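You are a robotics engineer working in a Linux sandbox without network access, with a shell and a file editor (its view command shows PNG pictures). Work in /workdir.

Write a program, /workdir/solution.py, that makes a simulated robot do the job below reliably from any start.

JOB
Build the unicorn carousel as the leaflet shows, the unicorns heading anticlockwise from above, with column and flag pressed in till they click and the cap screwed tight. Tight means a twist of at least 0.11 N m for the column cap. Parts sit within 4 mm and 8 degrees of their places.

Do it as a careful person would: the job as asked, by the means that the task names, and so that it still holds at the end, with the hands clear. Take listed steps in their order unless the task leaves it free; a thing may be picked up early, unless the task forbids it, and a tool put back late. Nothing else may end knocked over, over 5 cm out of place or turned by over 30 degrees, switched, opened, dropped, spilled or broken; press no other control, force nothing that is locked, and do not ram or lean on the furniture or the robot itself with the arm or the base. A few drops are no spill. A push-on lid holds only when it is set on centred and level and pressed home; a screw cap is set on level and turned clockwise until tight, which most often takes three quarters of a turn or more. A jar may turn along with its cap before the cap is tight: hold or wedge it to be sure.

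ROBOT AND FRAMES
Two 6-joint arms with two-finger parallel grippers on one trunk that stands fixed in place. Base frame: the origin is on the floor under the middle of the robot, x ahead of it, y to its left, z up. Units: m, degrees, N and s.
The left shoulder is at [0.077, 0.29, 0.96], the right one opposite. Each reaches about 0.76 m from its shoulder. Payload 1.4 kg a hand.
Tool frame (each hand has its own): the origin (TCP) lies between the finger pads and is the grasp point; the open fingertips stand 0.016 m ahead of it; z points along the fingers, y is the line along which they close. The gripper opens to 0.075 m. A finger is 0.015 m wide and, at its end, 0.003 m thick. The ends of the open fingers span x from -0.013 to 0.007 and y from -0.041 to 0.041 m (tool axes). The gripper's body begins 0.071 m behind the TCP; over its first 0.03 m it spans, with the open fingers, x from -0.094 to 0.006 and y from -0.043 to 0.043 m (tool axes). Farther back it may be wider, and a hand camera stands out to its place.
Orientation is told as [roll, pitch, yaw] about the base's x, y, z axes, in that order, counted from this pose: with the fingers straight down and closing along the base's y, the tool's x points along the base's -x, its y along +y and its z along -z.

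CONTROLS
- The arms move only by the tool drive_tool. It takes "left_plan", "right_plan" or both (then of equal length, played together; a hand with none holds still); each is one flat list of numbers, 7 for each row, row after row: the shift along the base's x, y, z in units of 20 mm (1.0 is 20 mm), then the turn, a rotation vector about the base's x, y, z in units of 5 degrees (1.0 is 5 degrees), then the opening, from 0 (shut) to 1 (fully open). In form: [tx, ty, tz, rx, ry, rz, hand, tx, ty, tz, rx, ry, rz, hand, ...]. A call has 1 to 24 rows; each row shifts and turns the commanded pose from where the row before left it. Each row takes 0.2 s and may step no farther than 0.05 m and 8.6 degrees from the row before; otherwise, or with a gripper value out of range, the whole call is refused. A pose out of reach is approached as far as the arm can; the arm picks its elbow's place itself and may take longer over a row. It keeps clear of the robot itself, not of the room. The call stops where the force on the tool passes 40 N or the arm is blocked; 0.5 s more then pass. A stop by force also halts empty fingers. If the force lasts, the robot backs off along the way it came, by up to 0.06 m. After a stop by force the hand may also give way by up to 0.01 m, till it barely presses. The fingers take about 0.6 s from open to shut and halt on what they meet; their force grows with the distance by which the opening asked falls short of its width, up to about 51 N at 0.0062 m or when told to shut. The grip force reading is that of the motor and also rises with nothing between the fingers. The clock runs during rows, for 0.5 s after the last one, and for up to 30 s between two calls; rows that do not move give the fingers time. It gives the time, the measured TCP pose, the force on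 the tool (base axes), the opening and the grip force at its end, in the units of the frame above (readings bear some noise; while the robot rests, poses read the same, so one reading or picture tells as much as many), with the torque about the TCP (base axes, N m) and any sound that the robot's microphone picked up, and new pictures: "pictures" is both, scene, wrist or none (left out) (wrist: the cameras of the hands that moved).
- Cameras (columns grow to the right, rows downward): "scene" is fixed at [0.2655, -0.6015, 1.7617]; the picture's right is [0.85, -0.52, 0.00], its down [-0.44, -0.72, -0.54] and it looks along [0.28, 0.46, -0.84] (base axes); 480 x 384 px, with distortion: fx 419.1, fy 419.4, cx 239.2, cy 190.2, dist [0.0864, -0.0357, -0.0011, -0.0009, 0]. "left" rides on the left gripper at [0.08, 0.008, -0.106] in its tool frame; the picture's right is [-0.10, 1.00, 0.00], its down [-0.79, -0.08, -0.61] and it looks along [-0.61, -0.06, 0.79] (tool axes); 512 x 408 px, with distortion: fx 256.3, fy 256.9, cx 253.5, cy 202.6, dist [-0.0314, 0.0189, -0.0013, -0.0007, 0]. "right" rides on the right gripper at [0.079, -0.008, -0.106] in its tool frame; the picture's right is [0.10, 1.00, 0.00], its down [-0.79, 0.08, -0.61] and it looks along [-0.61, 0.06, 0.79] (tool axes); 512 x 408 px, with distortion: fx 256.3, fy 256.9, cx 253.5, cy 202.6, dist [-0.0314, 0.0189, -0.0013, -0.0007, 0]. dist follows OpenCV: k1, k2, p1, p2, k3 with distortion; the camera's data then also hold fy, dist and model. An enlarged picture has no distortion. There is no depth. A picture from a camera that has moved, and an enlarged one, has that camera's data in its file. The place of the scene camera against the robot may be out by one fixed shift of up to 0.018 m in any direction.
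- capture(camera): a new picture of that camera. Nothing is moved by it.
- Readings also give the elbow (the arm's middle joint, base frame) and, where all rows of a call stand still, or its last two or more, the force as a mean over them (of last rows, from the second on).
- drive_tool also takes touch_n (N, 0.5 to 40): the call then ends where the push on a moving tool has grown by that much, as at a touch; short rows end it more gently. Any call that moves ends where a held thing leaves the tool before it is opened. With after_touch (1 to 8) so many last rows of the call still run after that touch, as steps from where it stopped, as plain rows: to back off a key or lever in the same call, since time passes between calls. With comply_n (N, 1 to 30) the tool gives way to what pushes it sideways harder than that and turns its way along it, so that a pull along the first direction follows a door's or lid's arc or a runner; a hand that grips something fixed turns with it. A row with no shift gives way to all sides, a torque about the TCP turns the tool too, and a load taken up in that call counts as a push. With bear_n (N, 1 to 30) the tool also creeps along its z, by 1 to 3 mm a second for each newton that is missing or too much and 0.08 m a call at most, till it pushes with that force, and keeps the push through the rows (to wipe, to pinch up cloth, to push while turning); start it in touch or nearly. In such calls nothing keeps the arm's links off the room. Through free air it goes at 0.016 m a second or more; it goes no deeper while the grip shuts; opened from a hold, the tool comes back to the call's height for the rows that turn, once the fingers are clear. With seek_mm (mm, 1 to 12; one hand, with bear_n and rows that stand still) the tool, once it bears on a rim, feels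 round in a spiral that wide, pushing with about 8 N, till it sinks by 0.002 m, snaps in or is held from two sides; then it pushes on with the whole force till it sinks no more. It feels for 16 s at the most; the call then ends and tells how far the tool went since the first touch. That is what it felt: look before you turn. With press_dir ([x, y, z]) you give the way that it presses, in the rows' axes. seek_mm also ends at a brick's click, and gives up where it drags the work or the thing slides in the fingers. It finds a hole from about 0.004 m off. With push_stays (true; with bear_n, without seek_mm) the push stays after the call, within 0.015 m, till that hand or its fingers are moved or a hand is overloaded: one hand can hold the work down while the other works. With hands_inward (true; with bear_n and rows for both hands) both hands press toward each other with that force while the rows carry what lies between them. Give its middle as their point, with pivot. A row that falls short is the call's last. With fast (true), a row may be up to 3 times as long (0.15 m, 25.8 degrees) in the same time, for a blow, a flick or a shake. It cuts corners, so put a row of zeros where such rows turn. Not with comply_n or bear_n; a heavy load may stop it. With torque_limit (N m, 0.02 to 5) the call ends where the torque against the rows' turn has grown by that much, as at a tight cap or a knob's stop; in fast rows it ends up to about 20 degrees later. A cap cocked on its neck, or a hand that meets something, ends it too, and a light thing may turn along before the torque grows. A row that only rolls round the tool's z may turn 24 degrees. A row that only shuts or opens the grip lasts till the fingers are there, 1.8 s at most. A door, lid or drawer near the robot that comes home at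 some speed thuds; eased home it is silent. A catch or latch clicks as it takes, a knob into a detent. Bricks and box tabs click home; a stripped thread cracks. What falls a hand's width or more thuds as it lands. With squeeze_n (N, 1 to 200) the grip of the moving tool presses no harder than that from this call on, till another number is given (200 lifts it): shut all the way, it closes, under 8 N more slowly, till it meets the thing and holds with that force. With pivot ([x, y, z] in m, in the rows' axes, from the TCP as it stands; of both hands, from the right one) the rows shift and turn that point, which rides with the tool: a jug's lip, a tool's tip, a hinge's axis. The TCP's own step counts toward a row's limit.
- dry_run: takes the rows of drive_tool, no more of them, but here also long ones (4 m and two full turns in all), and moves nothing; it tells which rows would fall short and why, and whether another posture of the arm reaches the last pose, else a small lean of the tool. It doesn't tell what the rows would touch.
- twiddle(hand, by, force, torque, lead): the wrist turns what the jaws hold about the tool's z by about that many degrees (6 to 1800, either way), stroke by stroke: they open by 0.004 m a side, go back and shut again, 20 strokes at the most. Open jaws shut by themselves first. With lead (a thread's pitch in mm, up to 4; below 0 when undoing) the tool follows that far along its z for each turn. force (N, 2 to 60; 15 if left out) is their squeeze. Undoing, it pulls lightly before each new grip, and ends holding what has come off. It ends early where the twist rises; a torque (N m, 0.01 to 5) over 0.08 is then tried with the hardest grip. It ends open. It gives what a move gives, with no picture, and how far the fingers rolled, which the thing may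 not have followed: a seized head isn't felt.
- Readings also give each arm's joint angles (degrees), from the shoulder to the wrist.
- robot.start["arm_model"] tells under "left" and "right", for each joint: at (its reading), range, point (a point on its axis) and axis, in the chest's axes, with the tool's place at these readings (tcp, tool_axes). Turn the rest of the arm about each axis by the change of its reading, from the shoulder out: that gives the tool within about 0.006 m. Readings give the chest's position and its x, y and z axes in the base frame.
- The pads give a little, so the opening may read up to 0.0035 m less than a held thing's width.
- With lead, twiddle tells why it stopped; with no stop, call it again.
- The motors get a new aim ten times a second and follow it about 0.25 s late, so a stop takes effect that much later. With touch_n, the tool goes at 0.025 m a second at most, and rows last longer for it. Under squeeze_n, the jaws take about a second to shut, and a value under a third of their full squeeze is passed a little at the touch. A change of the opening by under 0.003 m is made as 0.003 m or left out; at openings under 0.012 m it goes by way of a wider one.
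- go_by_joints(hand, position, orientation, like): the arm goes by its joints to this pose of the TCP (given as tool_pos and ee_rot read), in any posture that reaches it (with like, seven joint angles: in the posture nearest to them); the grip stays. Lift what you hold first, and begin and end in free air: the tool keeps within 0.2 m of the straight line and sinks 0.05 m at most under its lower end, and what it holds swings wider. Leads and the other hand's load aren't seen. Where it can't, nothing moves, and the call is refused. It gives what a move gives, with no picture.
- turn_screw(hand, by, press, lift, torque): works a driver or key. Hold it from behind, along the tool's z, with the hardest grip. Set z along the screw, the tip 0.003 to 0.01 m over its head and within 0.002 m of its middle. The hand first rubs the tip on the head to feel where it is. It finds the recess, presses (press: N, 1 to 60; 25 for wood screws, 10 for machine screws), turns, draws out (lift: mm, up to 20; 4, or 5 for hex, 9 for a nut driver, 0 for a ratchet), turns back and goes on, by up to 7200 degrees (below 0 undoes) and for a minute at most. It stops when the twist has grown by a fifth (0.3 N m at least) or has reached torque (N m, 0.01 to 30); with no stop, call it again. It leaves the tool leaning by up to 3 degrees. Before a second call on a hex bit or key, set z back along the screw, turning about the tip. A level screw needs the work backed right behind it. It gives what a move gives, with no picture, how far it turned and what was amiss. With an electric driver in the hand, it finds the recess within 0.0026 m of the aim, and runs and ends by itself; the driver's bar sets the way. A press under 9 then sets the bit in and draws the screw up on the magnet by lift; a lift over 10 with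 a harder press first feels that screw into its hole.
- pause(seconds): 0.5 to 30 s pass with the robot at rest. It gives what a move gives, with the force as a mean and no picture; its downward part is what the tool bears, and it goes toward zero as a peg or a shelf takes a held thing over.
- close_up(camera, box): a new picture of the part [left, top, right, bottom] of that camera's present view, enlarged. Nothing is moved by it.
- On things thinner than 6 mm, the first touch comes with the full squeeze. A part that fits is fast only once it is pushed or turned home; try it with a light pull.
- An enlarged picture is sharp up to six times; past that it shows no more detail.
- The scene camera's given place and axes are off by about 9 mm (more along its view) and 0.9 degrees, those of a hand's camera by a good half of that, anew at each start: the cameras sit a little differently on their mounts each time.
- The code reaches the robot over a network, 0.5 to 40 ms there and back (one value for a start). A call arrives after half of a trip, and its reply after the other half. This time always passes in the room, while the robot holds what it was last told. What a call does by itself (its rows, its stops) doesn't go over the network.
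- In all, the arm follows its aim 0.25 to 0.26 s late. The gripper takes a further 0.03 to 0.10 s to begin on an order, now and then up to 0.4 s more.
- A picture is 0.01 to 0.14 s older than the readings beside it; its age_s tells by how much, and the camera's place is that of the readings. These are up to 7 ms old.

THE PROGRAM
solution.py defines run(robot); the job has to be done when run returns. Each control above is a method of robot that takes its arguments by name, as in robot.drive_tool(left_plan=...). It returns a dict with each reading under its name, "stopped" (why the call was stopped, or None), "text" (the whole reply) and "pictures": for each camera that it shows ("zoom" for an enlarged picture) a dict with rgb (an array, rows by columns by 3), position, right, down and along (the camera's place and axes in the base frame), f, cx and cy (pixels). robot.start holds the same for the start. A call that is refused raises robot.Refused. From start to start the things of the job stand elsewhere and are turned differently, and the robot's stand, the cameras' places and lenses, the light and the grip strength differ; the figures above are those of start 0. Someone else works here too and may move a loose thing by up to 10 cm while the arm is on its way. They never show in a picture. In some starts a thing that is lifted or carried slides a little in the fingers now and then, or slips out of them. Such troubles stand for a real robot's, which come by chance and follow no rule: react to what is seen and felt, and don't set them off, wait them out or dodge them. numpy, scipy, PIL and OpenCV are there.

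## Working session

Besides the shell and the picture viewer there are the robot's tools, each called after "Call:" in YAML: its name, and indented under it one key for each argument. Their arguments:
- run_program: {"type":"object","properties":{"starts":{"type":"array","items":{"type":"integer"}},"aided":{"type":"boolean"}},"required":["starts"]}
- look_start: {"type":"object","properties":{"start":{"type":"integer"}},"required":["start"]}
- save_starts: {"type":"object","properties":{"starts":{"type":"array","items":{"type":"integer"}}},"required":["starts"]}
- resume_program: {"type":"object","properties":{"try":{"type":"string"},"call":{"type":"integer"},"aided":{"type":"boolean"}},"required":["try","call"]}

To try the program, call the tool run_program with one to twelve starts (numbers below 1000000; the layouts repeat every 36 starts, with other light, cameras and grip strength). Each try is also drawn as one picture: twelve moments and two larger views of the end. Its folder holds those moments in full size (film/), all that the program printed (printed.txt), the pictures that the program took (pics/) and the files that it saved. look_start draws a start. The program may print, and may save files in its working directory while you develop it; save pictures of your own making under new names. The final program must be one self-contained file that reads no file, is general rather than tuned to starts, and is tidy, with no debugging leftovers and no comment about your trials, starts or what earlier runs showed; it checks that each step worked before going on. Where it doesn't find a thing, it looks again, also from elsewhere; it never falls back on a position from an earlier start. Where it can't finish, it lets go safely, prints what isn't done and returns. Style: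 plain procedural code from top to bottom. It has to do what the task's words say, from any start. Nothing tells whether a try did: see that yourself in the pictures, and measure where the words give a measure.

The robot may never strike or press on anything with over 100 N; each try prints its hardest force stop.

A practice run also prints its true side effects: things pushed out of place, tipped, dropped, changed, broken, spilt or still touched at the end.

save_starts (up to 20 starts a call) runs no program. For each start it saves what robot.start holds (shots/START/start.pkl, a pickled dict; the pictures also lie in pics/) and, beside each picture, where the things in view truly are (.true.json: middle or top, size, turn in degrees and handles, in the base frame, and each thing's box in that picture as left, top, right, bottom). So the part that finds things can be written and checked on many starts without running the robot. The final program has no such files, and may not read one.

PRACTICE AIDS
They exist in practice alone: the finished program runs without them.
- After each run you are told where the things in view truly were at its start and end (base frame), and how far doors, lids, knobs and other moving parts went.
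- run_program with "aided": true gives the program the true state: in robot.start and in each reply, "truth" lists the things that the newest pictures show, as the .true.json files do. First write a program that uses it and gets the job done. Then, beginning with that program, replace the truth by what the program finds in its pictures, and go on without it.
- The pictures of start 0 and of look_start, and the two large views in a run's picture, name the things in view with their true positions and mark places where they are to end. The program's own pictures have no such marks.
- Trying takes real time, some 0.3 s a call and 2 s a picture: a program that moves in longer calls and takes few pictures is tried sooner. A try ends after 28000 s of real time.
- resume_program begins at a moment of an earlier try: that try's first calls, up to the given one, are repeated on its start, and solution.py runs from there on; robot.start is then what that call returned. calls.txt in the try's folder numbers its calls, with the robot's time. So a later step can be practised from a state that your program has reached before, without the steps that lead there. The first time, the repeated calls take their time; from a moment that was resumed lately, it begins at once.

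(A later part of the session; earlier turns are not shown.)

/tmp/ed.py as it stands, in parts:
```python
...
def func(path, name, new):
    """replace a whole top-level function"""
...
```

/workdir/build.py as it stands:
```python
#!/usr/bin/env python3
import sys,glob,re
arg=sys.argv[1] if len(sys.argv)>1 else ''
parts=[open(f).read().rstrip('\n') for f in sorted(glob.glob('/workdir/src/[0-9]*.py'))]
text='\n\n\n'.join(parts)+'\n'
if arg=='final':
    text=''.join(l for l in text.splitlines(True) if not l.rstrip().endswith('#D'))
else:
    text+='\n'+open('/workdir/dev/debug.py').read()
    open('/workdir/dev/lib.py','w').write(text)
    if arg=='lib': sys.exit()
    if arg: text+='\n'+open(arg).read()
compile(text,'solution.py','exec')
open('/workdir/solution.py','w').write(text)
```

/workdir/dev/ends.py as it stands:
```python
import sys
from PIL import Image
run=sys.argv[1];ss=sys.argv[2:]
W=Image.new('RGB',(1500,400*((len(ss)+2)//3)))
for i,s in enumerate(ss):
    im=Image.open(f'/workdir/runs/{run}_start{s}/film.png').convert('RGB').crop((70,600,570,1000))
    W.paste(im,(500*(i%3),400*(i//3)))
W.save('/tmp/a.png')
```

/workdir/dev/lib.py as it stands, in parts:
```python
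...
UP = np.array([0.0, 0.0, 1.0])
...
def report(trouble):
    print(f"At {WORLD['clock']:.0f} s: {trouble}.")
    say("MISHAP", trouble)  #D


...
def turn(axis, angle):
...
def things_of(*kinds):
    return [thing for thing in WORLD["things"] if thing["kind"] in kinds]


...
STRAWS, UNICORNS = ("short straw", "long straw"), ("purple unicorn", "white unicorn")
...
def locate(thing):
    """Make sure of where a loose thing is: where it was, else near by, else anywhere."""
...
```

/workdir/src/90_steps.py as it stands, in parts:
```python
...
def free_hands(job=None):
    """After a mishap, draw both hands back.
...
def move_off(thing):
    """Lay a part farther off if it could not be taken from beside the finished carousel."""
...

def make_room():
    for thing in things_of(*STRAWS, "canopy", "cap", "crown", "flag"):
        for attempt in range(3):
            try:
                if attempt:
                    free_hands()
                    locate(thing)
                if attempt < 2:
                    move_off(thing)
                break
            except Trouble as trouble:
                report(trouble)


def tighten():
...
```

```bash
cd /workdir; python3 - <<'E'
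import sys
sys.path.insert(0,'/workdir/dev')
from ed import sub, func
func('src/90_steps.py','make_room','''def make_room():
    for thing in things_of(*STRAWS, "canopy", "cap", "crown", "flag"):
        for attempt in range(2):
            try:
                if attempt:
                    free_hands()
                    locate(thing)
                move_off(thing)
                break
            except Trouble as trouble:
                report(trouble)
        else:
            free_hands()
''')
E
./build.py lib; cat > dev/u9.py <<'E'
from lib import *
import lib
angles = np.linspace(0, 4 * np.pi, 17)
print(np.round(3 * np.sin(angles / 4)[:, None] * turn(Z, angles)[:, :3, 0],1))
down=-20*UP
angles = np.linspace(0, 4 * np.pi, 4)
sways = 0 * np.sin(angles / 4)[:, None] * turn(Z, angles)[:, :3, 0]
print(np.r_[np.outer((0.2, 0.5, 0.8), down), down + sways, np.outer((0.7, 0.4, 0.15, 0), down)])
E
./py u9.py; cat src/75_plans.py
```

```text
[[ 0.   0.   0. ]
 [ 0.4  0.4  0. ]
 [ 0.   1.1  0. ]
 [-1.2  1.2  0. ]
 [-2.1  0.   0. ]
 [-1.8 -1.8  0. ]
 [-0.  -2.8  0. ]
 [ 2.1 -2.1  0. ]
 [ 3.  -0.   0. ]
 [ 2.1  2.1  0. ]
 [ 0.   2.8  0. ]
 [-1.8  1.8  0. ]
 [-2.1  0.   0. ]
 [-1.2 -1.2  0. ]
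 [-0.  -1.1  0. ]
 [ 0.4 -0.4  0. ]
 [ 0.  -0.   0. ]]
[[ -0.  -0.  -4.]
 [ -0.  -0. -10.]
 [ -0.  -0. -16.]
 [  0.   0. -20.]
 [ -0.  -0. -20.]
 [ -0.   0. -20.]
 [  0.  -0. -20.]
 [ -0.  -0. -14.]
 [ -0.  -0.  -8.]
 [ -0.  -0.  -3.]
 [ -0.  -0.  -0.]]
# ------------------------------------------------------------------------------ planning grasps

LIFT = 0.045


def is_round(kind):
    return kind != "flag" and "unicorn" not in kind


def grasps(kind, count):
    """Random poses of the hand in a part's frame, and a cost for how little of it the pads hold."""
    _, low, high, _, *sides = HOLDS[kind]
    around = RANDOM.choice(sides[0], count) if sides else RANDOM.uniform(0, 360, count)
    aside, depth = RANDOM.uniform(-3, 8, count), RANDOM.triangular(-13, -13, 6, count)
    poses = (shift(z=RANDOM.uniform(low, high, count) * MM)
             @ hand_pose(around * DEG, RANDOM.uniform(-180, 180, count) * DEG)
             @ shift(aside * MM, 0, depth * MM))
    axis = lattice([0], [0], np.linspace(low, high, 25)) * MM
    x, _, z = np.moveaxis(carry(inv(poses), axis) / MM, -1, 0)
    held = ((x < 6) & (z < 15) & (z > -12) & (x > z - 19) & (x > -16)).mean(1) * (high - low)
    return poses, 3 * np.maximum(1 - held / min(high - low, 16), 0) ** 2 + 9 * (held < 4)


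def upward(arm, tools, heights):
    """The postures for each tool pose, raised by each of the heights."""
    return solve_joints(arm["root"], shift(z=np.asarray(heights)) @ tools[:, None])


def awkwardness(joints):
    """A cost for joints near their ends and for a stretched elbow, which is hard to steer."""
    spare = leeway(joints)
    return np.where(spare > 0, np.exp(-abs(spare) / (6 * DEG))
                    + np.exp((48 * DEG - joints[..., 2]) / (14 * DEG)), np.inf)


def strain(arm, tools, rise):
    """A quick cost for tool poses that are reached from above: joint ranges, slope and table."""
    corners = [(7, 0, 16), (-4, 0, 16), (-92, 0, -60), (-44, 0, -190), (87, 0, -115)]
    heights = carry(tools, np.array(corners) * MM)[..., 2] - TABLE
    good = (heights > np.array([0, 0, 15, 35, 28]) * MM).all(1)
    costs = np.full(len(tools), np.inf)
    costs[good] = awkwardness(upward(arm, tools[good], (0, rise))).max(1)
    return costs + 4 * tools[:, 2, 1] ** 2


def flat_and_upright(obstacles):
    """The boards among some obstacles, and all the rest, the boards' pegs and rails included."""
    boards = [thing for thing in obstacles if thing["kind"].endswith("board")]
    pegs = [{**board, "shape": {**board["shape"], "solids": board["shape"]["solids"][1:]}}
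            for board in boards]
    return boards, pegs + [thing for thing in obstacles if not thing["kind"].endswith("board")]


def crowding(arm, joints, opening, obstacles):
    """A cost for coming near things; the fingertips may come very near to what things lie on."""
    spheres, (flat, upright) = arm_balls(arm, joints, opening), flat_and_upright(obstacles)
    spheres[..., 2 * len(FINGER):, 3] += 3 * MM
    below, beside = gaps(spheres, flat), gaps(spheres, upright, 0)
    cost = np.exp(-abs(below) / MM) + 2 * np.exp(-abs(beside) / (2.5 * MM))
    return np.where((below > 0) & (beside > 0) & (own_gap(arm, joints) > 0.01), cost, np.inf)


def cheapest(costs, count):
    order = np.argsort(costs)[:count]
    return order[np.isfinite(costs[order])]


def retreats(arm, tool, opening, obstacles):
    """Tool poses along some straight ways between back and up, their postures and clearances."""
    share = np.array([0, 0.35, 0.65, 1])[:, None]
    steps = unit(share * UP - (1 - share) * tool[:3, 2])[:, None] * np.arange(11)[:, None] * 0.008
    poses = shift(*np.moveaxis(steps, -1, 0)) @ tool
    joints = solve_joints(arm["root"], poses)
    reached, joints = leeway(joints) > -2 * DEG, np.nan_to_num(joints)
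    return poses, joints, np.where(reached, gaps(arm_balls(arm, joints, opening), obstacles), -1)


def way_out(arm, tool, opening, obstacles):
    """The tool pose to which the open hand best draws back from a grasp, or None.

    There the jaws have nothing between them any more.
    """
    poses, joints, free = retreats(arm, tool, opening, obstacles)
    good = np.cumprod(free > np.clip(free[:, :1], -0.1, 2 * MM) - MM, 1)
    clear = np.where(good, np.minimum(free, gaps(arm_balls(arm, joints, 0), obstacles)), -1)
    scores = np.minimum(clear, 0.016) - 0.0002 * abs(np.arange(11) - 5)
    scores += 0.5 * np.clip(free[:, 1:4], -0.01, 6 * MM).mean(1, keepdims=True)
    best = np.unravel_index(scores.argmax(), scores.shape)
    return poses[best] if clear[best] > 5 * MM else None


def leaving(arm, thing, pose, hold):
    """A cost for setting a part down so that the hand has no straight way back from it."""
    opening, obstacles = (HOLDS[thing["kind"]][0] + 10) * MM, all_but(thing)
    return 5 * (way_out(arm, pose @ hold, opening, obstacles + [{**thing, "pose": pose}]) is None)


def poor_sight(kind, holds):
    """A cost for grasps with which the hand's camera hardly sees the part's mouth or its pole,
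    or with which the fingertips would meet the pole first."""
    mount, part = WORLD["arms"][0]["mount"], {"shape": SHAPES[kind], "pose": np.eye(4)}
    cameras, mouth = holds @ mount, FITS[kind].mouth * MM * UP
    _, y, z = carry(inv(cameras), mouth).T
    costs = np.clip(np.arctan2(abs(y), z) / (10 * DEG) - 2.6, 0, 2)
    if kind == "column":                                  # from above, its neck hides all of it
        costs += 4 * np.exp(-(norm(cameras[:, :2, 3], axis=1) / 0.045) ** 4)
    if kind in STRAWS + UNICORNS:
        points = mouth - np.arange(0.01, 0.1, 0.01)[:, None] * UP
        hand = moved_balls(inv(mount), hand_balls(HOLDS[kind][0] * MM)[:IN_VIEW])
        hidden = hidden_by_solids([part], points, cameras[:, :3, 3])
        for column, local in zip(hidden.T, np.swapaxes(carry(inv(cameras), points), 0, 1)):
            column |= hidden_by_balls(hand, local, np.zeros(3))
            column |= (abs(local[:, :2]) > [0.95, 0.75] * local[:, 2:]).any(1)
        x, y, z, r = np.moveaxis(moved_balls(holds @ mount, hand), -1, 0)
        overhang = np.where(np.hypot(x, y) < 0.016, mouth[2] - z + r, 0).max(1)
        costs += 3 * hidden.mean(1) ** 3 + np.clip(overhang / MM, 0, 3)
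    return costs


def fitting_grasps(kind):
    """Grasps in which the hand meets the part only with its pads."""
    shape, rounds = SHAPES[kind], 4 if kind == "flag" else 1
    if "grasps" not in shape:
        found = []
        for _ in range(rounds):
            poses, costs = grasps(kind, 12000)
            keep = cheapest(costs + RANDOM.uniform(0, 1.5, len(costs)), 6000)
            free = gaps(moved_balls(poses[keep], hand_balls((HOLDS[kind][0] + 8) * MM)),
                        [{"shape": shape, "pose": np.eye(4)}], -1)
            good = free > 0.5 * MM
            poses, costs = poses[keep[good]], costs[keep[good]] + np.exp(-free[good] / MM)
            found.append((poses, costs + (poor_sight(kind, poses) if kind in FITS else 0)))
        shape["grasps"] = [np.concatenate(rows) for rows in zip(*found)]
    poses, costs = shape["grasps"]
    if not is_round(kind):
        return poses, costs
    chosen = RANDOM.integers(0, len(poses), 24000)
    return turn(Z, RANDOM.uniform(0, 360, len(chosen)) * DEG) @ poses[chosen], costs[chosen]


def ways_to_take(arm, thing):
    """Grasps by which this arm can lift a part: poses in its frame, openings and costs."""
    holds, costs = fitting_grasps(thing["kind"])
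    if is_round(thing["kind"]) and abs(thing["pose"][2, 2]) < 0.5:
        level = bearing(thing["pose"][2, :3]) + RANDOM.choice([-90, 90], len(holds)) * DEG
        holds = turn(Z, RANDOM.normal(level, 4 * DEG) - bearing(holds[:, :3, 1])) @ holds
    tools = thing["pose"] @ holds
    ground = carry(thing["pose"], thing["shape"]["corners"])[:, 2].min()
    tips = carry(tools, np.array([(7, 0, 16), (-7, 0, 16)]) * MM)[..., 2].min(1)
    tools = shift(z=np.clip(ground + 1.2 * MM - tips, 0, 1.8 * MM)) @ tools
    holds, costs = inv(thing["pose"]) @ tools, costs + strain(arm, tools, LIFT)
    keep = cheapest(costs + RANDOM.uniform(0, 2, len(costs)), 900)
    spare = RANDOM.choice([3 * MM, 5 * MM, 8 * MM, 8 * MM], len(keep))
    openings = np.minimum(HOLDS[thing["kind"]][0] * MM + 2 * spare, JAW)
    costs = costs[keep] + 1.5 * np.exp(-spare / (3 * MM))
    joints = upward(arm, tools[keep], (0, 0.02, LIFT))
    for level in range(3):
        good = np.isfinite(costs)
        crowds = crowding(arm, joints[good, level], openings[good], all_but(thing))
        costs[good] += crowds / (1 + level)
    best = cheapest(costs - RANDOM.exponential(0.5, len(costs)), 500)
    return holds[keep[best]], openings[best], costs[best]


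def ways_to_put(arm, kind, holds, costs, goal, obstacles, count=20):
    """Of these grasps and the goal's poses, the pairs that let a part be set down from above.

    Gives the grasp's and the pose's number and the cost; best first.
    """
    if not len(holds) or not len(goal["poses"]):
        return []
    pairs = np.unique(RANDOM.integers(0, [len(holds), len(goal["poses"])], (20000, 2)), axis=0)
    tools = goal["poses"][pairs[:, 1]] @ holds[pairs[:, 0]]
    costs = costs[pairs[:, 0]] + goal["costs"][pairs[:, 1]] + 2 * strain(arm, tools, goal["rise"])
    keep = np.union1d(*[cheapest(costs - RANDOM.exponential(chance, len(costs)), 400)
                        for chance in (0.3, 1.5)])
    joints = upward(arm, tools[keep], np.linspace(0, goal["rise"], int(goal["rise"] / 0.015) + 2))
    opening, costs = (HOLDS[kind][0] + 6) * MM, costs[keep]
    obstacles = [{**one, "pose": one["pose"] @ inv(one["lean"])} if one is goal.get("carrier")
                 else one for one in obstacles]           # the part will draw its pole upright
    if goal.get("push"):
        give = give_for(arm, joints[:, 0], np.zeros(3), -goal["push"] * UP)
        costs = costs + norm(give, axis=1) / (10 * DEG) + awkwardness(joints[:, 0] + 0.7 * give)
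    crowds = crowding(arm, joints[:, 0], opening, obstacles)
    good = cheapest(costs + crowds, 120)
    costs = costs[good] + np.max([crowds[good]] + [
        crowding(arm, joints[good, level], opening, obstacles)
        for level in range(1, joints.shape[1])], axis=0)
    return [(*pairs[keep[good[i]]], costs[i]) for i in cheapest(costs, count)]


def way_on(arm, goal):
    """The goal's pose to which a held part is best taken with the grasp that it has, or None."""
    thing, hold = arm["held"], inv(arm["grip"])
    options = [(cost + leaving(arm, thing, goal["poses"][j], hold), j) for _, j, cost
               in ways_to_put(arm, thing["kind"], hold[None], np.zeros(1), goal, all_but(thing))]
    return goal["poses"][min(options)[1]] if options else None


def goal_for(job):
    """The poses in which a part may be let go, and from how high it comes."""
    way = FITS[job["kind"]]
    yaws = np.zeros(1) if "unicorn" in job["kind"] else np.arange(0, 360, 3.0)
    place = (job["carrier"]["pose"] @ inv(job["carrier"]["lean"]) @ job["seat"]
             @ shift(z=(way.released - way.seated) * MM))
    return {"poses": place @ turn(Z, yaws * DEG), "costs": 0 * yaws, "carrier": job["carrier"],
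            "push": 20 * (job["kind"] in CLICKING), "rise": (way.clear - way.released + 14) * MM}


def plan_transfer(thing, goal):
    """The best way to take a part and to set it down at the goal, or None."""
    plans, poses = [], [thing["pose"]]
    if thing["kind"] in REVERSIBLE and lean(thing["pose"]) > 45 * DEG:
        poses.append(thing["pose"] @ shift(z=thing["shape"]["height"]) @ turn(X, np.pi))
    for arm, thing["pose"] in itertools.product(WORLD["arms"], poses):
        holds, openings, costs = ways_to_take(arm, thing)
        for i, j, cost in ways_to_put(arm, thing["kind"], holds, costs, goal, all_but(thing)):
            if way_out(arm, thing["pose"] @ holds[i], openings[i], WORLD["things"]) is not None:
                more = leaving(arm, thing, goal["poses"][j], holds[i])
                plans.append({"arm": arm, "source": thing["pose"], "target": goal["poses"][j],
                              "hold": holds[i], "opening": openings[i], "cost": cost + more})
                if not more:
                    break
    plan = min(plans, key=lambda plan: plan["cost"], default=None)
    thing["pose"] = plan["source"] if plan else poses[0]
    if plan: say("plan", thing["kind"], plan["arm"]["side"], f"{plan['cost']:.1f}")  #D
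    return plan


def free_places(thing, count=1500):
    """Random poses in which a part would rest between or on the boards, clear of everything."""
    shape = thing["shape"]
    boards = np.array([board["pose"][:2, 3] for board in things_of("pole board", "unicorn board")])
    low, high = (boards[:, 0].mean() - 0.14, boards[:, 1].min() - 0.1), boards.max(0) + 0.1
    rests = [rest for rest in shape["rests"] if rest < 100]
    spin = RANDOM.uniform(0, 360, count) * is_round(thing["kind"])
    poses = (shift(*RANDOM.uniform(low, high, (count, 2)).T) @ turn(Z, RANDOM.uniform(0, 7, count))
             @ turn(X, RANDOM.choice(rests, count) * DEG) @ turn(Z, spin * DEG)
             @ shift(*-shape["middle"]))
    corners = carry(poses, shape["corners"])
    ground = ground_under(corners + 0.012 * unit(corners - corners.mean(1, keepdims=True)))
    poses[:, 2, 3] += ground.max(1) - corners[..., 2].min(1) + MM
    good = (np.ptp(ground, axis=1) == 0) & (corners[..., 0].min(1) > low[0] - 0.02)
    raised = moved_balls(shift(z=0.012) @ poses, shape["balls"])
    flat, upright = flat_and_upright(all_but(thing))
    return poses[good & (gaps(raised, flat) > 0.008) & (gaps(raised, upright, 0) > 0.025)]


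def anywhere(places):
    return {"poses": places, "costs": np.zeros(len(places)), "rise": LIFT}


def stopover(thing, goal):
    """As a goal, the places on the table from which a part could best be taken to its goal."""
    places = free_places(thing)
    holds, costs = fitting_grasps(thing["kind"])
    totals = [cost + strain(arm, places @ holds[i], LIFT) for arm in WORLD["arms"] for i, _, cost
              in ways_to_put(arm, thing["kind"], holds, costs, goal, all_but(thing), 120)]
    if not totals:
        raise Trouble(f"the place of the {thing['kind']} cannot be reached")
    return {"poses": places, "costs": np.min(totals, axis=0).clip(None, 6), "rise": LIFT}


def plan_hand_over(giver, kind, goal, count=40000):
    """The posture in which a hand offers its part, the other one's grasp and the part's goal."""
    thing, taker, jaws = giver["held"], other(giver), hand_balls(0.032)
    holds, costs = [rows[:300] for rows in fitting_grasps(kind)]
    free = apart(moved_balls(giver["grip"] @ holds, jaws), hand_balls(giver["width"]))
    costs = costs + np.where(free > 2 * MM, 3 * np.exp(-abs(free) / (4 * MM)), np.inf)
    ways = np.array(ways_to_put(taker, kind, holds, costs, goal, all_but(thing), 40))
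    if not len(ways):
        raise Trouble(f"the {kind} cannot be passed to the other hand")
    i, j, costs = RANDOM.choice(ways, count).T
    i, j, axis = np.int32(i), np.int32(j), carousel()[0]["pose"][:3, 3]
    points = RANDOM.uniform((0.25, -0.25, TABLE + 0.05), (0.65, 0.25, TABLE + 0.3), (count, 3))
    heading, tilt, roll = RANDOM.uniform((-90, -30, -110), (90, 100, 110), (count, 3)).T * DEG
    offered = (shift(*points.T) @ hand_pose(bearing(points - giver["root"][:3, 3]) + heading, tilt)
               @ turn(Z, roll))
    backs = shift(z=np.array([0, -0.05, -0.1]))
    given = solve_joints(giver["root"], offered[:, None] @ backs)
    taken = solve_joints(taker["root"], (offered @ giver["grip"] @ holds[i])[:, None] @ backs)
    costs = (costs + awkwardness(given).max(1) + awkwardness(taken).max(1)
             + 8 * (points[:, 2] - TABLE) + 4 * (norm((points - axis)[:, :2], axis=1) < 0.16))
    best = cheapest(costs, 500)
    for (arm, joints), back in itertools.product(((giver, given), (taker, taken)), range(3)):
        free = room({**arm, "held": None}, joints[best, back], all_but(thing))
        costs[best] += np.where(free > 0.025, 0, np.inf)
    for k in best[cheapest(costs[best], 60)]:
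        if (apart(arm_balls(giver, given[k, 0], JAW)[2 * len(FINGER):],
                  arm_balls(taker, taken[k, 0], 0.032)[2 * len(FINGER):]) > 0.02
                and room(taker, taken[k, 2:], arm_things(giver, given[k, 0]))[0] > 0.012):
            say("hand over", giver["side"], f"{costs[k]:.1f}", mm(points[k]), dg(given[k, 0]), dg(taken[k, 0]), mm(holds[i[k]][:3, 3]), holds[i[k]][:3, 2])  #D
            return given[k, 0], holds[i[k]], goal["poses"][j[k]]
    raise Trouble(f"there is no room to pass the {kind} to the other hand")


def pushes(thing, count=6000):
    """Random ways of the fingertips that push a part to a freer or nearer place, with costs."""
    shape, turns = thing["shape"], turn(Z, RANDOM.uniform(0, 7, count))
    back, aside = RANDOM.uniform(0, shape["radius"] + 0.02, count), RANDOM.normal(0, 0.2, count)
    starts = middle_of(thing) + (turns @ shift(-back, aside * shape["radius"]))[:, :3, 3]
    ways, lengths = turns[:, :3, 0], RANDOM.uniform(0.025, 0.07, (count, 1))
    tips = np.linspace(starts, starts + ways * lengths, 5, axis=1)
    tips[..., 2] = ground_under(tips).max(1, keepdims=True) + MM
    idle = gaps(np.insert(starts, 3, 0, axis=1)[:, None], [thing], 0).clip(0)[:, None]
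    ends = shift(*(ways * (lengths - idle)).T) @ thing["pose"]
    corners = carry(ends, shape["corners"])
    spheres = moved_balls(shift(z=2 * MM) @ ends, shape["balls"])
    middles = corners.mean(1, keepdims=True)
    ground = ground_under(corners + 0.015 * unit(corners - middles))
    reach = norm(middles[..., :2] - [arm["root"][:2, 3] for arm in WORLD["arms"]], axis=-1).min(1)
    loose = [one for one in all_but(thing) if not one["kind"].endswith("board")]
    costs = (3 * (np.ptp(ground, axis=1) > 0) + 5 * np.exp(-gaps(spheres, loose, 0) / 0.015)
             + 8 * abs(reach - 0.4) + 80 * np.maximum(reach - 0.6, 0) + 3 * abs(aside))
    costs[(gaps(spheres, all_but(thing), 0) < -MM) | (lengths - idle < 0.015)[:, 0]] = np.inf
    return tips, costs


def plan_shove(thing, count=20000):
    """An arm and the tool poses between which its shut fingers push or rake a part.

    Where they cannot get down behind it, they lean on it; how far they then sink is given, too.
    """
    tips, worth = pushes(thing)
    good, best = cheapest(worth + RANDOM.uniform(0, 3, len(worth)), 200), (np.inf, None)
    rises, fingers = np.arange(0, 48, 3) * MM, hand_balls(0.0)[:2 * len(FINGER)]
    for arm in WORLD["arms"] if len(good) else ():
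        heading, tilt, roll = RANDOM.uniform((-60, -30, -112), (60, 68, 112), (count, 3)).T * DEG
        hands = (hand_pose(bearing(middle_of(thing) - arm["root"][:3, 3]) + heading, tilt)
                 @ turn(Z, roll) @ shift(-2 * MM, 0, -14 * MM))
        hands[:, 2, 3] -= (carry(hands, fingers[:, :3])[..., 2] - fingers[:, 3]).min(1)
        chosen = RANDOM.choice(good, count)
        tools = shift(*np.moveaxis(tips[chosen], -1, 0)) @ hands[:, None]
        costs = worth[chosen] + 0.5 * strain(arm, shift(z=6 * MM) @ tools[:, 0], LIFT)
        keep = cheapest(costs + RANDOM.uniform(0, 4, count), 400)
        if not len(keep):
            continue
        over = sum(gaps(moved_balls(shift(z=rise) @ tools[keep], fingers), [thing], 0) < MM
                   for rise in rises) * 3 * MM
        sink = np.minimum(over[:, 0], 9 * MM)
        tools = shift(z=over[:, :1] - sink[:, None] * [0, 1, 1, 1, 1]) @ tools[keep]
        joints = solve_joints(arm["root"], tools)
        costs = (worth[chosen[keep]] + awkwardness(joints).max(1) + 100 * over[:, 0]
                 + 5 * np.exp((over[:, 0] - over.max(1)) / (5 * MM)))
        costs[over.max(1) == 0] = np.inf
        for k in range(5):
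            keep = np.isfinite(costs)
            costs[keep] += 0.4 * crowding(arm, joints[keep, k], 0.0, all_but(*[thing][:k]))
        for i in cheapest(costs, 10):
            if costs[i] < best[0] and all(way_out(arm, tool, 0.0, all_but(thing)) is not None
                                          for tool in tools[i, ::4]):
                best = (costs[i], arm, tools[i, 0], tools[i, 4], sink[i])
                _DBG["shove"] = (mm(over[i]), dg(joints[i, 0]))  #D
    if best[1] is None:
        raise Trouble(f"the {thing['kind']} cannot be taken or pushed")
    say("shove", best[1]["side"], f"{best[0]:.1f}", mm(carry(best[2], 14 * MM * UP) - middle_of(thing)), mm(best[3] - best[2])[:3, 3], best[2][:3, 2], *_DBG["shove"])  #D
    return best[1:]
```

```bash
cd /workdir; ./build.py final && awk 'length>100' solution.py; python3 dev/unused.py; grep -nE 'say\(|_DBG|looked|WORLD\["reply"\]' solution.py; wc -l solution.py; ./build.py && python3 -c "import ast;ast.parse(open('solution.py').read())" && rm -rf dev/src_079 && cp -r src dev/src_079; df -h /workdir | tail -1
```

```text
unused ['_']
poor_sight undefined [] unused ['column']
3536 solution.py
/dev/vda        252G   12G   70G  15% /
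```

Call:
run_program:
  starts: [32,33,34,35,66,67]

```text
start 32: the program ran to its end; ended at 2105 s after 1138 calls; force stops 0; side effects: none; picture: runs/079_start32/film.png
truly, at the start (base frame, m): carousel base middle [0.462, -0.1, 0.763], turned -79.0 degrees; bearing disc middle [0.327, -0.311, 0.754], turned -107.0 degrees; carousel deck middle [0.518, -0.468, 0.764], turned 174.0 degrees; carousel pole middle [0.388, -0.356, 0.811], turned -97.0 degrees; long straw middle [0.418, -0.342, 0.769], turned 82.0 degrees; foam unicorn middle [0.346, 0.266, 0.779], turned -179.0 degrees; carousel pole middle [0.382, -0.405, 0.811], turned -97.0 degrees; short straw middle [0.495, -0.301, 0.749], turned 1.0 degrees; foam unicorn middle [0.347, 0.216, 0.779], turned -179.0 degrees; carousel pole middle [0.375, -0.455, 0.811], turned -97.0 degrees; long straw middle [0.582, -0.248, 0.76], turned 129.0 degrees; foam unicorn middle [0.348, 0.166, 0.779], turned -179.0 degrees; carousel pole middle [0.369, -0.505, 0.811], turned -97.0 degrees; short straw middle [0.531, -0.259, 0.749], turned -27.0 degrees; foam unicorn middle [0.349, 0.116, 0.779], turned -179.0 degrees; striped canopy middle [0.522, 0.282, 0.776], turned -136.0 degrees
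truly, at the end (base frame, m): carousel base middle [0.465, -0.102, 0.763], turned -79.0 degrees; bearing disc middle [0.465, -0.102, 0.767], turned -10.0 degrees; carousel deck middle [0.465, -0.102, 0.787], turned 52.0 degrees; carousel pole middle [0.509, -0.133, 0.837], turned 97.0 degrees; long straw middle [0.421, -0.067, 0.807], turned -115.0 degrees; foam unicorn middle [0.421, -0.069, 0.843], turned -127.0 degrees; short straw middle [0.43, -0.146, 0.796], turned 91.0 degrees; foam unicorn middle [0.499, -0.058, 0.822], turned 140.0 degrees; carousel pole middle [0.43, -0.146, 0.837], turned 97.0 degrees; long straw middle [0.509, -0.136, 0.807], turned -77.0 degrees; foam unicorn middle [0.511, -0.132, 0.843], turned 50.0 degrees; carousel pole middle [0.421, -0.067, 0.837], turned 101.0 degrees; short straw middle [0.5, -0.059, 0.796], turned 133.0 degrees; foam unicorn middle [0.432, -0.146, 0.822], turned -38.0 degrees; striped canopy middle [0.465, -0.102, 0.909], turned 135.0 degrees; roof crown middle [0.465, -0.102, 0.937], turned -112.0 degrees
At 436 s: the disc is not in its place.
At 815 s: the pole is not in its place.
At 1056 s: the short straw is not in its place.
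The carousel is built.

start 33: the program ran to its end; ended at 2143 s after 1164 calls; force stops 0; side effects: none; picture: runs/079_start33/film.png
truly, at the start (base frame, m): carousel base middle [0.452, -0.024, 0.763], turned -104.0 degrees; bearing disc middle [0.298, -0.019, 0.745], turned 88.0 degrees; carousel deck middle [0.542, -0.45, 0.764], turned -164.0 degrees; carousel pole middle [0.383, -0.287, 0.811], turned -90.0 degrees; long straw middle [0.374, -0.547, 0.76], turned 145.0 degrees; foam unicorn middle [0.353, 0.36, 0.779], turned -176.0 degrees; carousel pole middle [0.383, -0.337, 0.811], turned -90.0 degrees; short straw middle [0.597, -0.118, 0.749], turned 21.0 degrees; foam unicorn middle [0.356, 0.31, 0.779], turned -176.0 degrees; carousel pole middle [0.383, -0.387, 0.811], turned -90.0 degrees; long straw middle [0.417, -0.489, 0.769], turned 65.0 degrees; foam unicorn middle [0.36, 0.26, 0.779], turned -176.0 degrees; carousel pole middle [0.384, -0.437, 0.811], turned -90.0 degrees; short straw middle [0.248, -0.297, 0.749], turned -60.0 degrees; foam unicorn middle [0.363, 0.21, 0.779], turned -176.0 degrees; striped canopy middle [0.535, 0.39, 0.775], turned 145.0 degrees
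truly, at the end (base frame, m): carousel base middle [0.455, -0.026, 0.763], turned -106.0 degrees; carousel deck middle [0.455, -0.026, 0.787], turned -64.0 degrees; carousel pole middle [0.48, -0.076, 0.837], turned 41.0 degrees; long straw middle [0.405, -0.051, 0.807], turned -72.0 degrees; foam unicorn middle [0.505, -0.001, 0.843], turned 116.0 degrees; short straw middle [0.48, -0.077, 0.796], turned 141.0 degrees; foam unicorn middle [0.43, 0.023, 0.822], turned -150.0 degrees; carousel pole middle [0.405, -0.051, 0.837], turned 71.0 degrees; foam unicorn middle [0.405, -0.052, 0.843], turned -64.0 degrees; carousel pole middle [0.43, 0.023, 0.837], turned 71.0 degrees; short straw middle [0.431, 0.024, 0.796], turned -162.0 degrees; foam unicorn middle [0.48, -0.076, 0.822], turned 26.0 degrees; striped canopy middle [0.455, -0.026, 0.909], turned 56.0 degrees; roof crown middle [0.455, -0.026, 0.937], turned 75.0 degrees; striped column middle [0.455, -0.026, 0.869], turned -10.0 degrees; column cap middle [0.455, -0.026, 0.951], turned -172.0 degrees
The carousel is built.

start 34: the program ran to its end; ended at 3704 s after 1742 calls; force stops 0; side effects: none; picture: runs/079_start34/film.png
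truly, at the start (base frame, m): carousel base middle [0.592, 0.054, 0.763], turned -104.0 degrees; bearing disc middle [0.454, -0.029, 0.745], turned -118.0 degrees; carousel deck middle [0.63, -0.309, 0.764], turned 75.0 degrees; carousel pole middle [0.499, -0.163, 0.811], turned -92.0 degrees; long straw middle [0.467, -0.104, 0.769], turned 9.0 degrees; foam unicorn middle [0.453, 0.458, 0.779], turned -176.0 degrees; carousel pole middle [0.497, -0.213, 0.811], turned -92.0 degrees; short straw middle [0.427, -0.351, 0.758], turned 154.0 degrees; foam unicorn middle [0.457, 0.408, 0.779], turned -176.0 degrees; carousel pole middle [0.496, -0.263, 0.811], turned -92.0 degrees; long straw middle [0.463, -0.364, 0.769], turned -172.0 degrees; foam unicorn middle [0.46, 0.358, 0.779], turned -176.0 degrees; carousel pole middle [0.494, -0.313, 0.811], turned -92.0 degrees; short straw middle [0.516, -0.059, 0.749], turned -23.0 degrees; foam unicorn middle [0.464, 0.308, 0.779], turned -176.0 degrees; striped canopy middle [0.594, 0.456, 0.777], turned 174.0 degrees
truly, at the end (base frame, m): carousel base middle [0.601, 0.056, 0.763], turned -104.0 degrees; bearing disc middle [0.601, 0.056, 0.767], turned -96.0 degrees; carousel deck middle [0.601, 0.056, 0.787], turned 144.0 degrees; carousel pole middle [0.567, 0.011, 0.837], turned 20.0 degrees; long straw middle [0.646, 0.023, 0.807], turned 118.0 degrees; foam unicorn middle [0.555, 0.089, 0.843], turned -126.0 degrees; carousel pole middle [0.646, 0.023, 0.837], turned 52.0 degrees; foam unicorn middle [0.633, 0.102, 0.822], turned 145.0 degrees; carousel pole middle [0.556, 0.089, 0.837], turned 9.0 degrees; long straw middle [0.556, 0.089, 0.807], turned 122.0 degrees; foam unicorn middle [0.646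, 0.024, 0.843], turned 56.0 degrees; carousel pole middle [0.634, 0.101, 0.837], turned 101.0 degrees; short straw middle [0.568, 0.011, 0.796], turned 79.0 degrees; foam unicorn middle [0.568, 0.01, 0.822], turned -36.0 degrees; striped canopy middle [0.601, 0.056, 0.909], turned 124.0 degrees; roof crown middle [0.601, 0.056, 0.937], turned 7.0 degrees
At 688 s: the flag cannot be taken.
At 916 s: the flag cannot be taken.
At 1306 s: the column does not go home.
At 1782 s: the hand is not holding the short straw properly.
At 2461 s: the left arm was stopped.
At 2517 s: the left arm was stopped.
At 3384 s: the flag cannot be taken.
The carousel is built.

start 35: the program ran to its end; ended at 2800 s after 1443 calls; force stops 0; side effects: none; picture: runs/079_start35/film.png
truly, at the start (base frame, m): carousel base middle [0.52, -0.081, 0.763], turned -91.0 degrees; bearing disc middle [0.353, -0.086, 0.745], turned -30.0 degrees; carousel deck middle [0.621, -0.442, 0.764], turned 119.0 degrees; carousel pole middle [0.437, -0.309, 0.811], turned -83.0 degrees; long straw middle [0.509, 0.095, 0.76], turned 168.0 degrees; foam unicorn middle [0.387, 0.37, 0.779], turned -169.0 degrees; carousel pole middle [0.443, -0.359, 0.811], turned -83.0 degrees; short straw middle [0.46, -0.198, 0.749], turned -39.0 degrees; foam unicorn middle [0.396, 0.321, 0.779], turned -169.0 degrees; carousel pole middle [0.448, -0.409, 0.811], turned -83.0 degrees; long straw middle [0.58, -0.286, 0.769], turned -33.0 degrees; foam unicorn middle [0.406, 0.272, 0.779], turned -169.0 degrees; carousel pole middle [0.454, -0.458, 0.811], turned -83.0 degrees; short straw middle [0.298, -0.479, 0.749], turned -67.0 degrees; foam unicorn middle [0.416, 0.223, 0.779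], turned -169.0 degrees; striped canopy middle [0.545, 0.322, 0.777], turned -79.0 degrees
truly, at the end (base frame, m): carousel base middle [0.528, -0.08, 0.763], turned -90.0 degrees; bearing disc middle [0.529, -0.08, 0.767], turned 46.0 degrees; carousel deck middle [0.528, -0.08, 0.787], turned 48.0 degrees; carousel pole middle [0.566, -0.039, 0.837], turned -158.0 degrees; long straw middle [0.566, -0.039, 0.807], turned 37.0 degrees; foam unicorn middle [0.565, -0.038, 0.843], turned 139.0 degrees; carousel pole middle [0.487, -0.042, 0.837], turned -116.0 degrees; short straw middle [0.487, -0.042, 0.796], turned -149.0 degrees; foam unicorn middle [0.487, -0.043, 0.822], turned -131.0 degrees; carousel pole middle [0.57, -0.118, 0.837], turned 128.0 degrees; long straw middle [0.491, -0.121, 0.807], turned -66.0 degrees; foam unicorn middle [0.492, -0.122, 0.843], turned -41.0 degrees; carousel pole middle [0.49, -0.121, 0.837], turned -85.0 degrees; short straw middle [0.569, -0.118, 0.796], turned -79.0 degrees; foam unicorn middle [0.57, -0.117, 0.822], turned 49.0 degrees; striped canopy middle [0.529, -0.08, 0.909], turned -73.0 degrees
At 477 s: the deck is not in its place.
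At 566 s: a straight move is out of reach.
At 576 s: there is no clear way for the right arm.
At 584 s: there is no clear way for the right arm.
At 823 s: the column is not to be found.
At 898 s: the column is not where it was.
The carousel is built.

start 66: the program ran to its end; ended at 2326 s after 1274 calls; force stops 0; side effects: none; picture: runs/079_start66/film.png
truly, at the start (base frame, m): carousel base middle [0.566, -0.008, 0.763], turned -87.0 degrees; bearing disc middle [0.448, -0.466, 0.751], turned -4.0 degrees; carousel deck middle [0.603, -0.441, 0.764], turned -180.0 degrees; long straw middle [0.529, -0.232, 0.769], turned 153.0 degrees; foam unicorn middle [0.472, 0.44, 0.779], turned 175.0 degrees; short straw middle [0.584, -0.103, 0.749], turned -168.0 degrees; foam unicorn middle [0.467, 0.39, 0.779], turned 175.0 degrees; carousel pole middle [0.465, -0.344, 0.811], turned -90.0 degrees; long straw middle [0.363, -0.314, 0.76], turned 92.0 degrees; foam unicorn middle [0.462, 0.34, 0.779], turned 175.0 degrees; carousel pole middle [0.465, -0.394, 0.811], turned -90.0 degrees; short straw middle [0.385, -0.085, 0.749], turned -7.0 degrees; foam unicorn middle [0.458, 0.291, 0.779], turned 175.0 degrees; striped canopy middle [0.666, 0.413, 0.776], turned 166.0 degrees; roof crown middle [0.608, 0.243, 0.761], turned 22.0 degrees; striped column middle [0.659, -0.225, 0.77], turned 29.0 degrees
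truly, at the end (base frame, m): carousel base middle [0.567, -0.01, 0.763], turned -87.0 degrees; carousel deck middle [0.567, -0.01, 0.787], turned 53.0 degrees; carousel pole middle [0.601, 0.035, 0.837], turned -172.0 degrees; long straw middle [0.601, 0.035, 0.807], turned 109.0 degrees; foam unicorn middle [0.6, 0.035, 0.843], turned 143.0 degrees; carousel pole middle [0.523, 0.025, 0.837], turned -172.0 degrees; short straw middle [0.612, -0.043, 0.796], turned 60.0 degrees; foam unicorn middle [0.522, 0.024, 0.822], turned -127.0 degrees; carousel pole middle [0.612, -0.043, 0.837], turned -168.0 degrees; long straw middle [0.534, -0.055, 0.807], turned 89.0 degrees; foam unicorn middle [0.535, -0.055, 0.843], turned -37.0 degrees; carousel pole middle [0.534, -0.054, 0.837], turned -172.0 degrees; short straw middle [0.523, 0.024, 0.796], turned -153.0 degrees; foam unicorn middle [0.613, -0.043, 0.822], turned 53.0 degrees; striped canopy middle [0.567, -0.009, 0.909], turned 122.0 degrees; roof crown middle [0.567, -0.009, 0.937], turned -42.0 degrees
At 1597 s: the left arm was stopped.
The carousel is built.

start 67: the program ran to its end; ended at 2554 s after 1306 calls; force stops 0; side effects: none; picture: runs/079_start67/film.png
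truly, at the start (base frame, m): carousel base middle [0.528, 0.044, 0.763], turned -76.0 degrees; bearing disc middle [0.324, -0.226, 0.745], turned 139.0 degrees; carousel deck middle [0.539, -0.347, 0.764], turned 98.0 degrees; carousel pole middle [0.427, -0.177, 0.811], turned -90.0 degrees; long straw middle [0.547, -0.237, 0.769], turned 178.0 degrees; foam unicorn middle [0.352, 0.454, 0.779], turned -177.0 degrees; carousel pole middle [0.427, -0.227, 0.811], turned -90.0 degrees; short straw middle [0.335, 0.095, 0.749], turned -67.0 degrees; foam unicorn middle [0.355, 0.404, 0.779], turned -177.0 degrees; carousel pole middle [0.427, -0.277, 0.811], turned -90.0 degrees; long straw middle [0.582, -0.242, 0.769], turned 56.0 degrees; foam unicorn middle [0.358, 0.354, 0.779], turned -177.0 degrees; carousel pole middle [0.427, -0.327, 0.811], turned -90.0 degrees; short straw middle [0.396, -0.103, 0.749], turned -98.0 degrees; foam unicorn middle [0.361, 0.304, 0.779], turned -177.0 degrees; striped canopy middle [0.499, 0.408, 0.777], turned -87.0 degrees
truly, at the end (base frame, m): carousel base middle [0.532, 0.044, 0.763], turned -76.0 degrees; carousel deck middle [0.532, 0.044, 0.787], turned -74.0 degrees; carousel pole middle [0.586, 0.06, 0.837], turned 145.0 degrees; long straw middle [0.586, 0.06, 0.807], turned 5.0 degrees; foam unicorn middle [0.478, 0.028, 0.843], turned -75.0 degrees; carousel pole middle [0.547, -0.009, 0.837], turned 72.0 degrees; short straw middle [0.516, 0.097, 0.797], turned 79.0 degrees; foam unicorn middle [0.515, 0.096, 0.822], turned -165.0 degrees; carousel pole middle [0.516, 0.095, 0.837], turned -179.0 degrees; long straw middle [0.478, 0.029, 0.807], turned -3.0 degrees; foam unicorn middle [0.586, 0.061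, 0.843], turned 107.0 degrees; carousel pole middle [0.478, 0.029, 0.837], turned 61.0 degrees; short straw middle [0.547, -0.01, 0.796], turned 131.0 degrees; foam unicorn middle [0.548, -0.009, 0.822], turned 20.0 degrees; striped canopy middle [0.531, 0.044, 0.909], turned -104.0 degrees; roof crown middle [0.531, 0.044, 0.937], turned 158.0 degrees
The carousel is built.
```

```bash
cd /workdir; python3 dev/ends.py 079 32 33 34 35 66 67; for s in 32 33 34 35 66 67; do echo "== $s"; grep -E "MISHAP|EVENT|TIPPED|LOST|shove|line up|carousel moved|no way out|hand over|other first" runs/079_start$s/log.txt | cut -c1-170; grep twists runs/079_start$s/log.txt | tail -1 | cut -c1-200; done
```

```text
== 32
[188|436] TIPPED share 0.38 colours 0.28 [ 4.47 -5.7  -7.17] 30.5
[188|436] MISHAP the disc is not in its place
[266|565] EVENT right ['heard: snap']
[417|815] MISHAP the pole is not in its place
[454|888] EVENT right ['heard: thud']
[490|944] EVENT right ['heard: thud']
[523|997] EVENT right ['heard: thud']
[556|1054] EVENT right ['heard: thud']
[559|1056] TIPPED share 0.33 colours 0.00 [ 2.22 -2.92 -1.27] 11.72
[559|1056] MISHAP the short straw is not in its place
[1119|2057] EVENT left ['heard: snap']
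[1006|1860] twists 3:45 6:133 7:132 8:141 9:174 31.3
== 33
[277|575] EVENT right ['heard: snap']
[469|911] EVENT right ['heard: thud']
[575|1084] EVENT right ['heard: thud']
[1147|2099] EVENT left ['heard: snap']
[1044|1898] twists 3:-4 6:140 7:128 8:96 9:169 31.2
== 34
[150|384] shove left 8.3 [23.5 -9.5  9.2] [-66.4  13.7  -9. ] [ 0.68 -0.5  -0.53] [15. 24. 24.  0.  0.] [-7.83 77.   53.86 -3.89 23.94 87.05]
[178|461] shove right 14.4 [14.   4.8 14.4] [-63.  -11.3  -9. ] [ 0.69  0.36 -0.63] [15.  6.  3.  0.  0.] [ 26.03  77.59  49.57   2.38  -1.79 -88.34]
[193|519] shove right 15.1 [-0.4  3.6  6.3] [-65.5 -21.1  -6. ] [ 0.57  0.34 -0.74] [6. 0. 0. 0. 0.] [ 25.89  80.7   38.06  20.11  -3.98 -90.13]
[205|556] shove right 15.3 [ 5.4  7.3 11.1] [-51.5 -14.7  -9. ] [ 0.62  0.34 -0.71] [12.  6.  3.  0.  0.] [ 26.19  79.19  42.16  14.6   -2.68 -91.27]
[220|600] shove right 16.6 [-1.5  4.2  5.8] [-48.  -13.7  -6. ] [ 0.54  0.43 -0.73] [6. 3. 0. 0. 0.] [ 24.09  79.39  39.86  18.95 -10.57 -83.55]
[233|642] shove right 15.6 [ 9.3 10.2 11.3] [-47.1 -32.7  -9. ] [ 0.74  0.28 -0.61] [12.  6.  0.  0.  0.] [ 28.38  78.96  48.55   0.84   5.7  -82.62]
[248|688] MISHAP the flag cannot be taken
[252|698] shove right 15.9 [4.7 5.7 9.6] [-47.3 -25.9  -9. ] [ 0.68  0.24 -0.69] [9. 3. 0. 0. 0.] [ 28.16  82.24  36.81  15.54   5.81 -76.77]
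[265|738] shove right 14.8 [-0.4 10.9  5.6] [-54.3 -24.6  -6. ] [ 0.6   0.39 -0.7 ] [6. 3. 0. 0. 0.] [ 25.84  78.1   45.22  11.82  -5.83 -84.73]
[278|778] shove right 14.7 [11.4  3.2 11.8] [-55.9 -22.6  -9. ] [ 0.65  0.33 -0.68] [12.  0.  0.  0.  0.] [ 25.78  79.37  41.77  12.39  -1.64 -77.46]
[292|821] shove right 14.9 [4.  5.2 6.7] [-54.8 -28.3  -6. ] [ 0.74  0.21 -0.64] [6. 0. 0. 0. 0.] [ 28.87  79.15  47.08   4.83   9.16 -76.08]
[308|873] shove right 13.7 [-1.8  4.8  5. ] [-62.3 -28.1  -6. ] [ 0.67  0.3  -0.68] [6. 3. 0. 0. 0.] [ 27.11  75.17  54.14   4.03   1.46 -88.02]
[322|916] MISHAP the flag cannot be taken
[409|1040] shove right 2.4 [-10.9  73.9 -16.4] [ 17.5 -65.2   0. ] [ 0.48 -0.24 -0.84] [ 0.  6. 36. 42. 45.] [26.29 59.43 67.63 32.31 24.41 63.49]
[519|1306] EVENT right ['stopped in row 9 (right hand): the arm was blocked (hand on something outside); the commanded pose is now the measured one']
[521|1306] MISHAP the column does not go home
[542|1357] EVENT left ['heard: snap']
[789|1759] EVENT left ['heard: thud']
[800|1782] MISHAP the hand is not holding the short straw properly
[934|2041] EVENT right ['heard: thud']
[1172|2460] EVENT left ['stopped in row 1 (left hand): the held thing left the tool; the commanded pose is now the measured one']
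[1172|2461] MISHAP the left arm was stopped
[1179|2475] TIPPED share 0.34 colours 0.05 [ 6.68  0.37 -4.48] 16.62
[1193|2516] EVENT left ['stopped in row 7 (left hand): the held thing left the tool; the commanded pose is now the measured one']
[1193|2517] MISHAP the left arm was stopped
[1199|2528] TIPPED share 0.31 colours 0.07 [5.62 1.34 3.72] 14.52
[1539|3128] shove right 12.8 [ 7.4  7.  11.3] [-58.1 -37.   -9. ] [ 0.48  0.63 -0.6 ] [12.  0.  0.  0.  0.] [  19.6    75.39   55.46    1.83  -26.31 -108.96]
[1554|3173] shove right 12.6 [24.5  9.6  9.8] [-61.6 -21.6  -9. ] [ 0.47  0.69 -0.55] [ 9. 12.  0.  0.  0.] [  18.13   81.95   44.59    4.04  -31.02 -108.13]
[1572|3240] shove right 7.0 [31.2 11.7  6.6] [-63.9 -16.5  -6. ] [ 0.45  0.64 -0.62] [ 6. 15.  3.  3.  0.] [ 18.79  75.58  52.07   7.08 -28.17 -90.56]
[1589|3298] shove right 4.9 [44.6 16.8  2.7] [-59.1 -24.4   0. ] [ 0.73  0.24 -0.64] [ 0.  6. 12.  0.  0.] [21.92 74.11 52.79  3.78  1.94 37.88]
[1603|3344] shove right 3.7 [45.3 -8.7  1.5] [-52.    6.9   0. ] [ 0.75  0.01 -0.67] [ 0.  6. 15.  3.  0.] [22.83 64.97 69.03  0.77 15.65 38.98]
[1616|3384] MISHAP the flag cannot be taken
[1630|3428] shove right 3.7 [42.1  6.3 -0.7] [-65.6  -7.8   0. ] [ 0.47  0.62 -0.63] [ 0.  9. 12.  6.  0.] [ 13.25  74.45  59.21   3.44 -30.04  66.05]
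[1646|3476] shove right 2.8 [ 38.3 -11.    2.1] [-64.4  19.3   0. ] [ 0.66  0.05 -0.75] [ 0. 12.  6.  0.  0.] [24.53 56.05 82.42  2.85 12.69 30.99]
[1657|3514] shove right 2.8 [0.8 4.3 0.1] [-31.2 -33.5   0. ] [ 0.45  0.25 -0.85] [ 0. 12. 12.  9.  0.] [ 34.57  53.41  88.19   7.84   2.2  -77.18]
[1718|3645] EVENT left ['heard: snap']
[1455|2970] twists 1:94 2:120 3:150 4:176 31.3
== 35
[224|477] MISHAP the deck is not in its place
[232|494] shove left 16.0 [-74.1 -10.1 -15.9] [38.3  8.7  0. ] [ 0.6  -0.43 -0.68] [ 0.  0.  0. 21. 30.] [-28.45  52.63  92.46 -11.83   5.79 -11.95]
[257|566] MISHAP a straight move is out of reach
[258|568] other first
[259|576] MISHAP there is no clear way for the right arm
[260|584] MISHAP there is no clear way for the right arm
[351|823] MISHAP the column is not to be found
[384|898] MISHAP the column is not where it was
[504|1172] EVENT right ['heard: snap']
[717|1514] EVENT right ['heard: thud']
[749|1563] EVENT right ['heard: thud']
[782|1619] EVENT right ['heard: thud']
[829|1703] EVENT right ['heard: thud']
[1424|2750] EVENT left ['heard: snap']
[1285|2524] twists 3:53 4:88 5:93 6:122 7:140 8:142 9:174 31.1
== 66
[263|564] EVENT right ['heard: snap']
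[457|881] EVENT right ['heard: thud']
[496|943] EVENT right ['heard: thud']
[547|1029] EVENT right ['heard: thud']
[599|1123] EVENT right ['heard: thud']
[877|1596] EVENT left ['stopped in row 6 (left hand): the held thing left the tool; the commanded pose is now the measured one']
[877|1597] MISHAP the left arm was stopped
[1255|2277] EVENT left ['heard: snap']
[1158|2083] twists 1:120 2:155 3:171 31.5
== 67
[284|577] EVENT right ['heard: snap']
[502|940] EVENT left ['heard: thud']
[546|1009] EVENT right ['heard: thud']
[591|1092] EVENT right ['heard: thud']
[1078|1959] line up purple unicorn 2.6 90.0 [2.86 2.71 2.97  inf  inf  inf  inf 2.88 2.56 2.7  2.86 3.04]
[1182|2184] EVENT left ['heard: snap']
[1199|2215] line up purple unicorn 0.1 0.0 [0.06]
[1222|2280] line up purple unicorn 0.1 0.0 [0.08]
[1245|2351] line up purple unicorn 0.1 0.0 [0.06]
[1265|2412] line up purple unicorn 0.1 0.0 [0.08]
[1283|2472] line up purple unicorn 0.1 0.0 [0.06]
[1062|1922] twists 3:53 4:81 5:94 6:128 7:122 8:128 9:132 10:196 31.2
```

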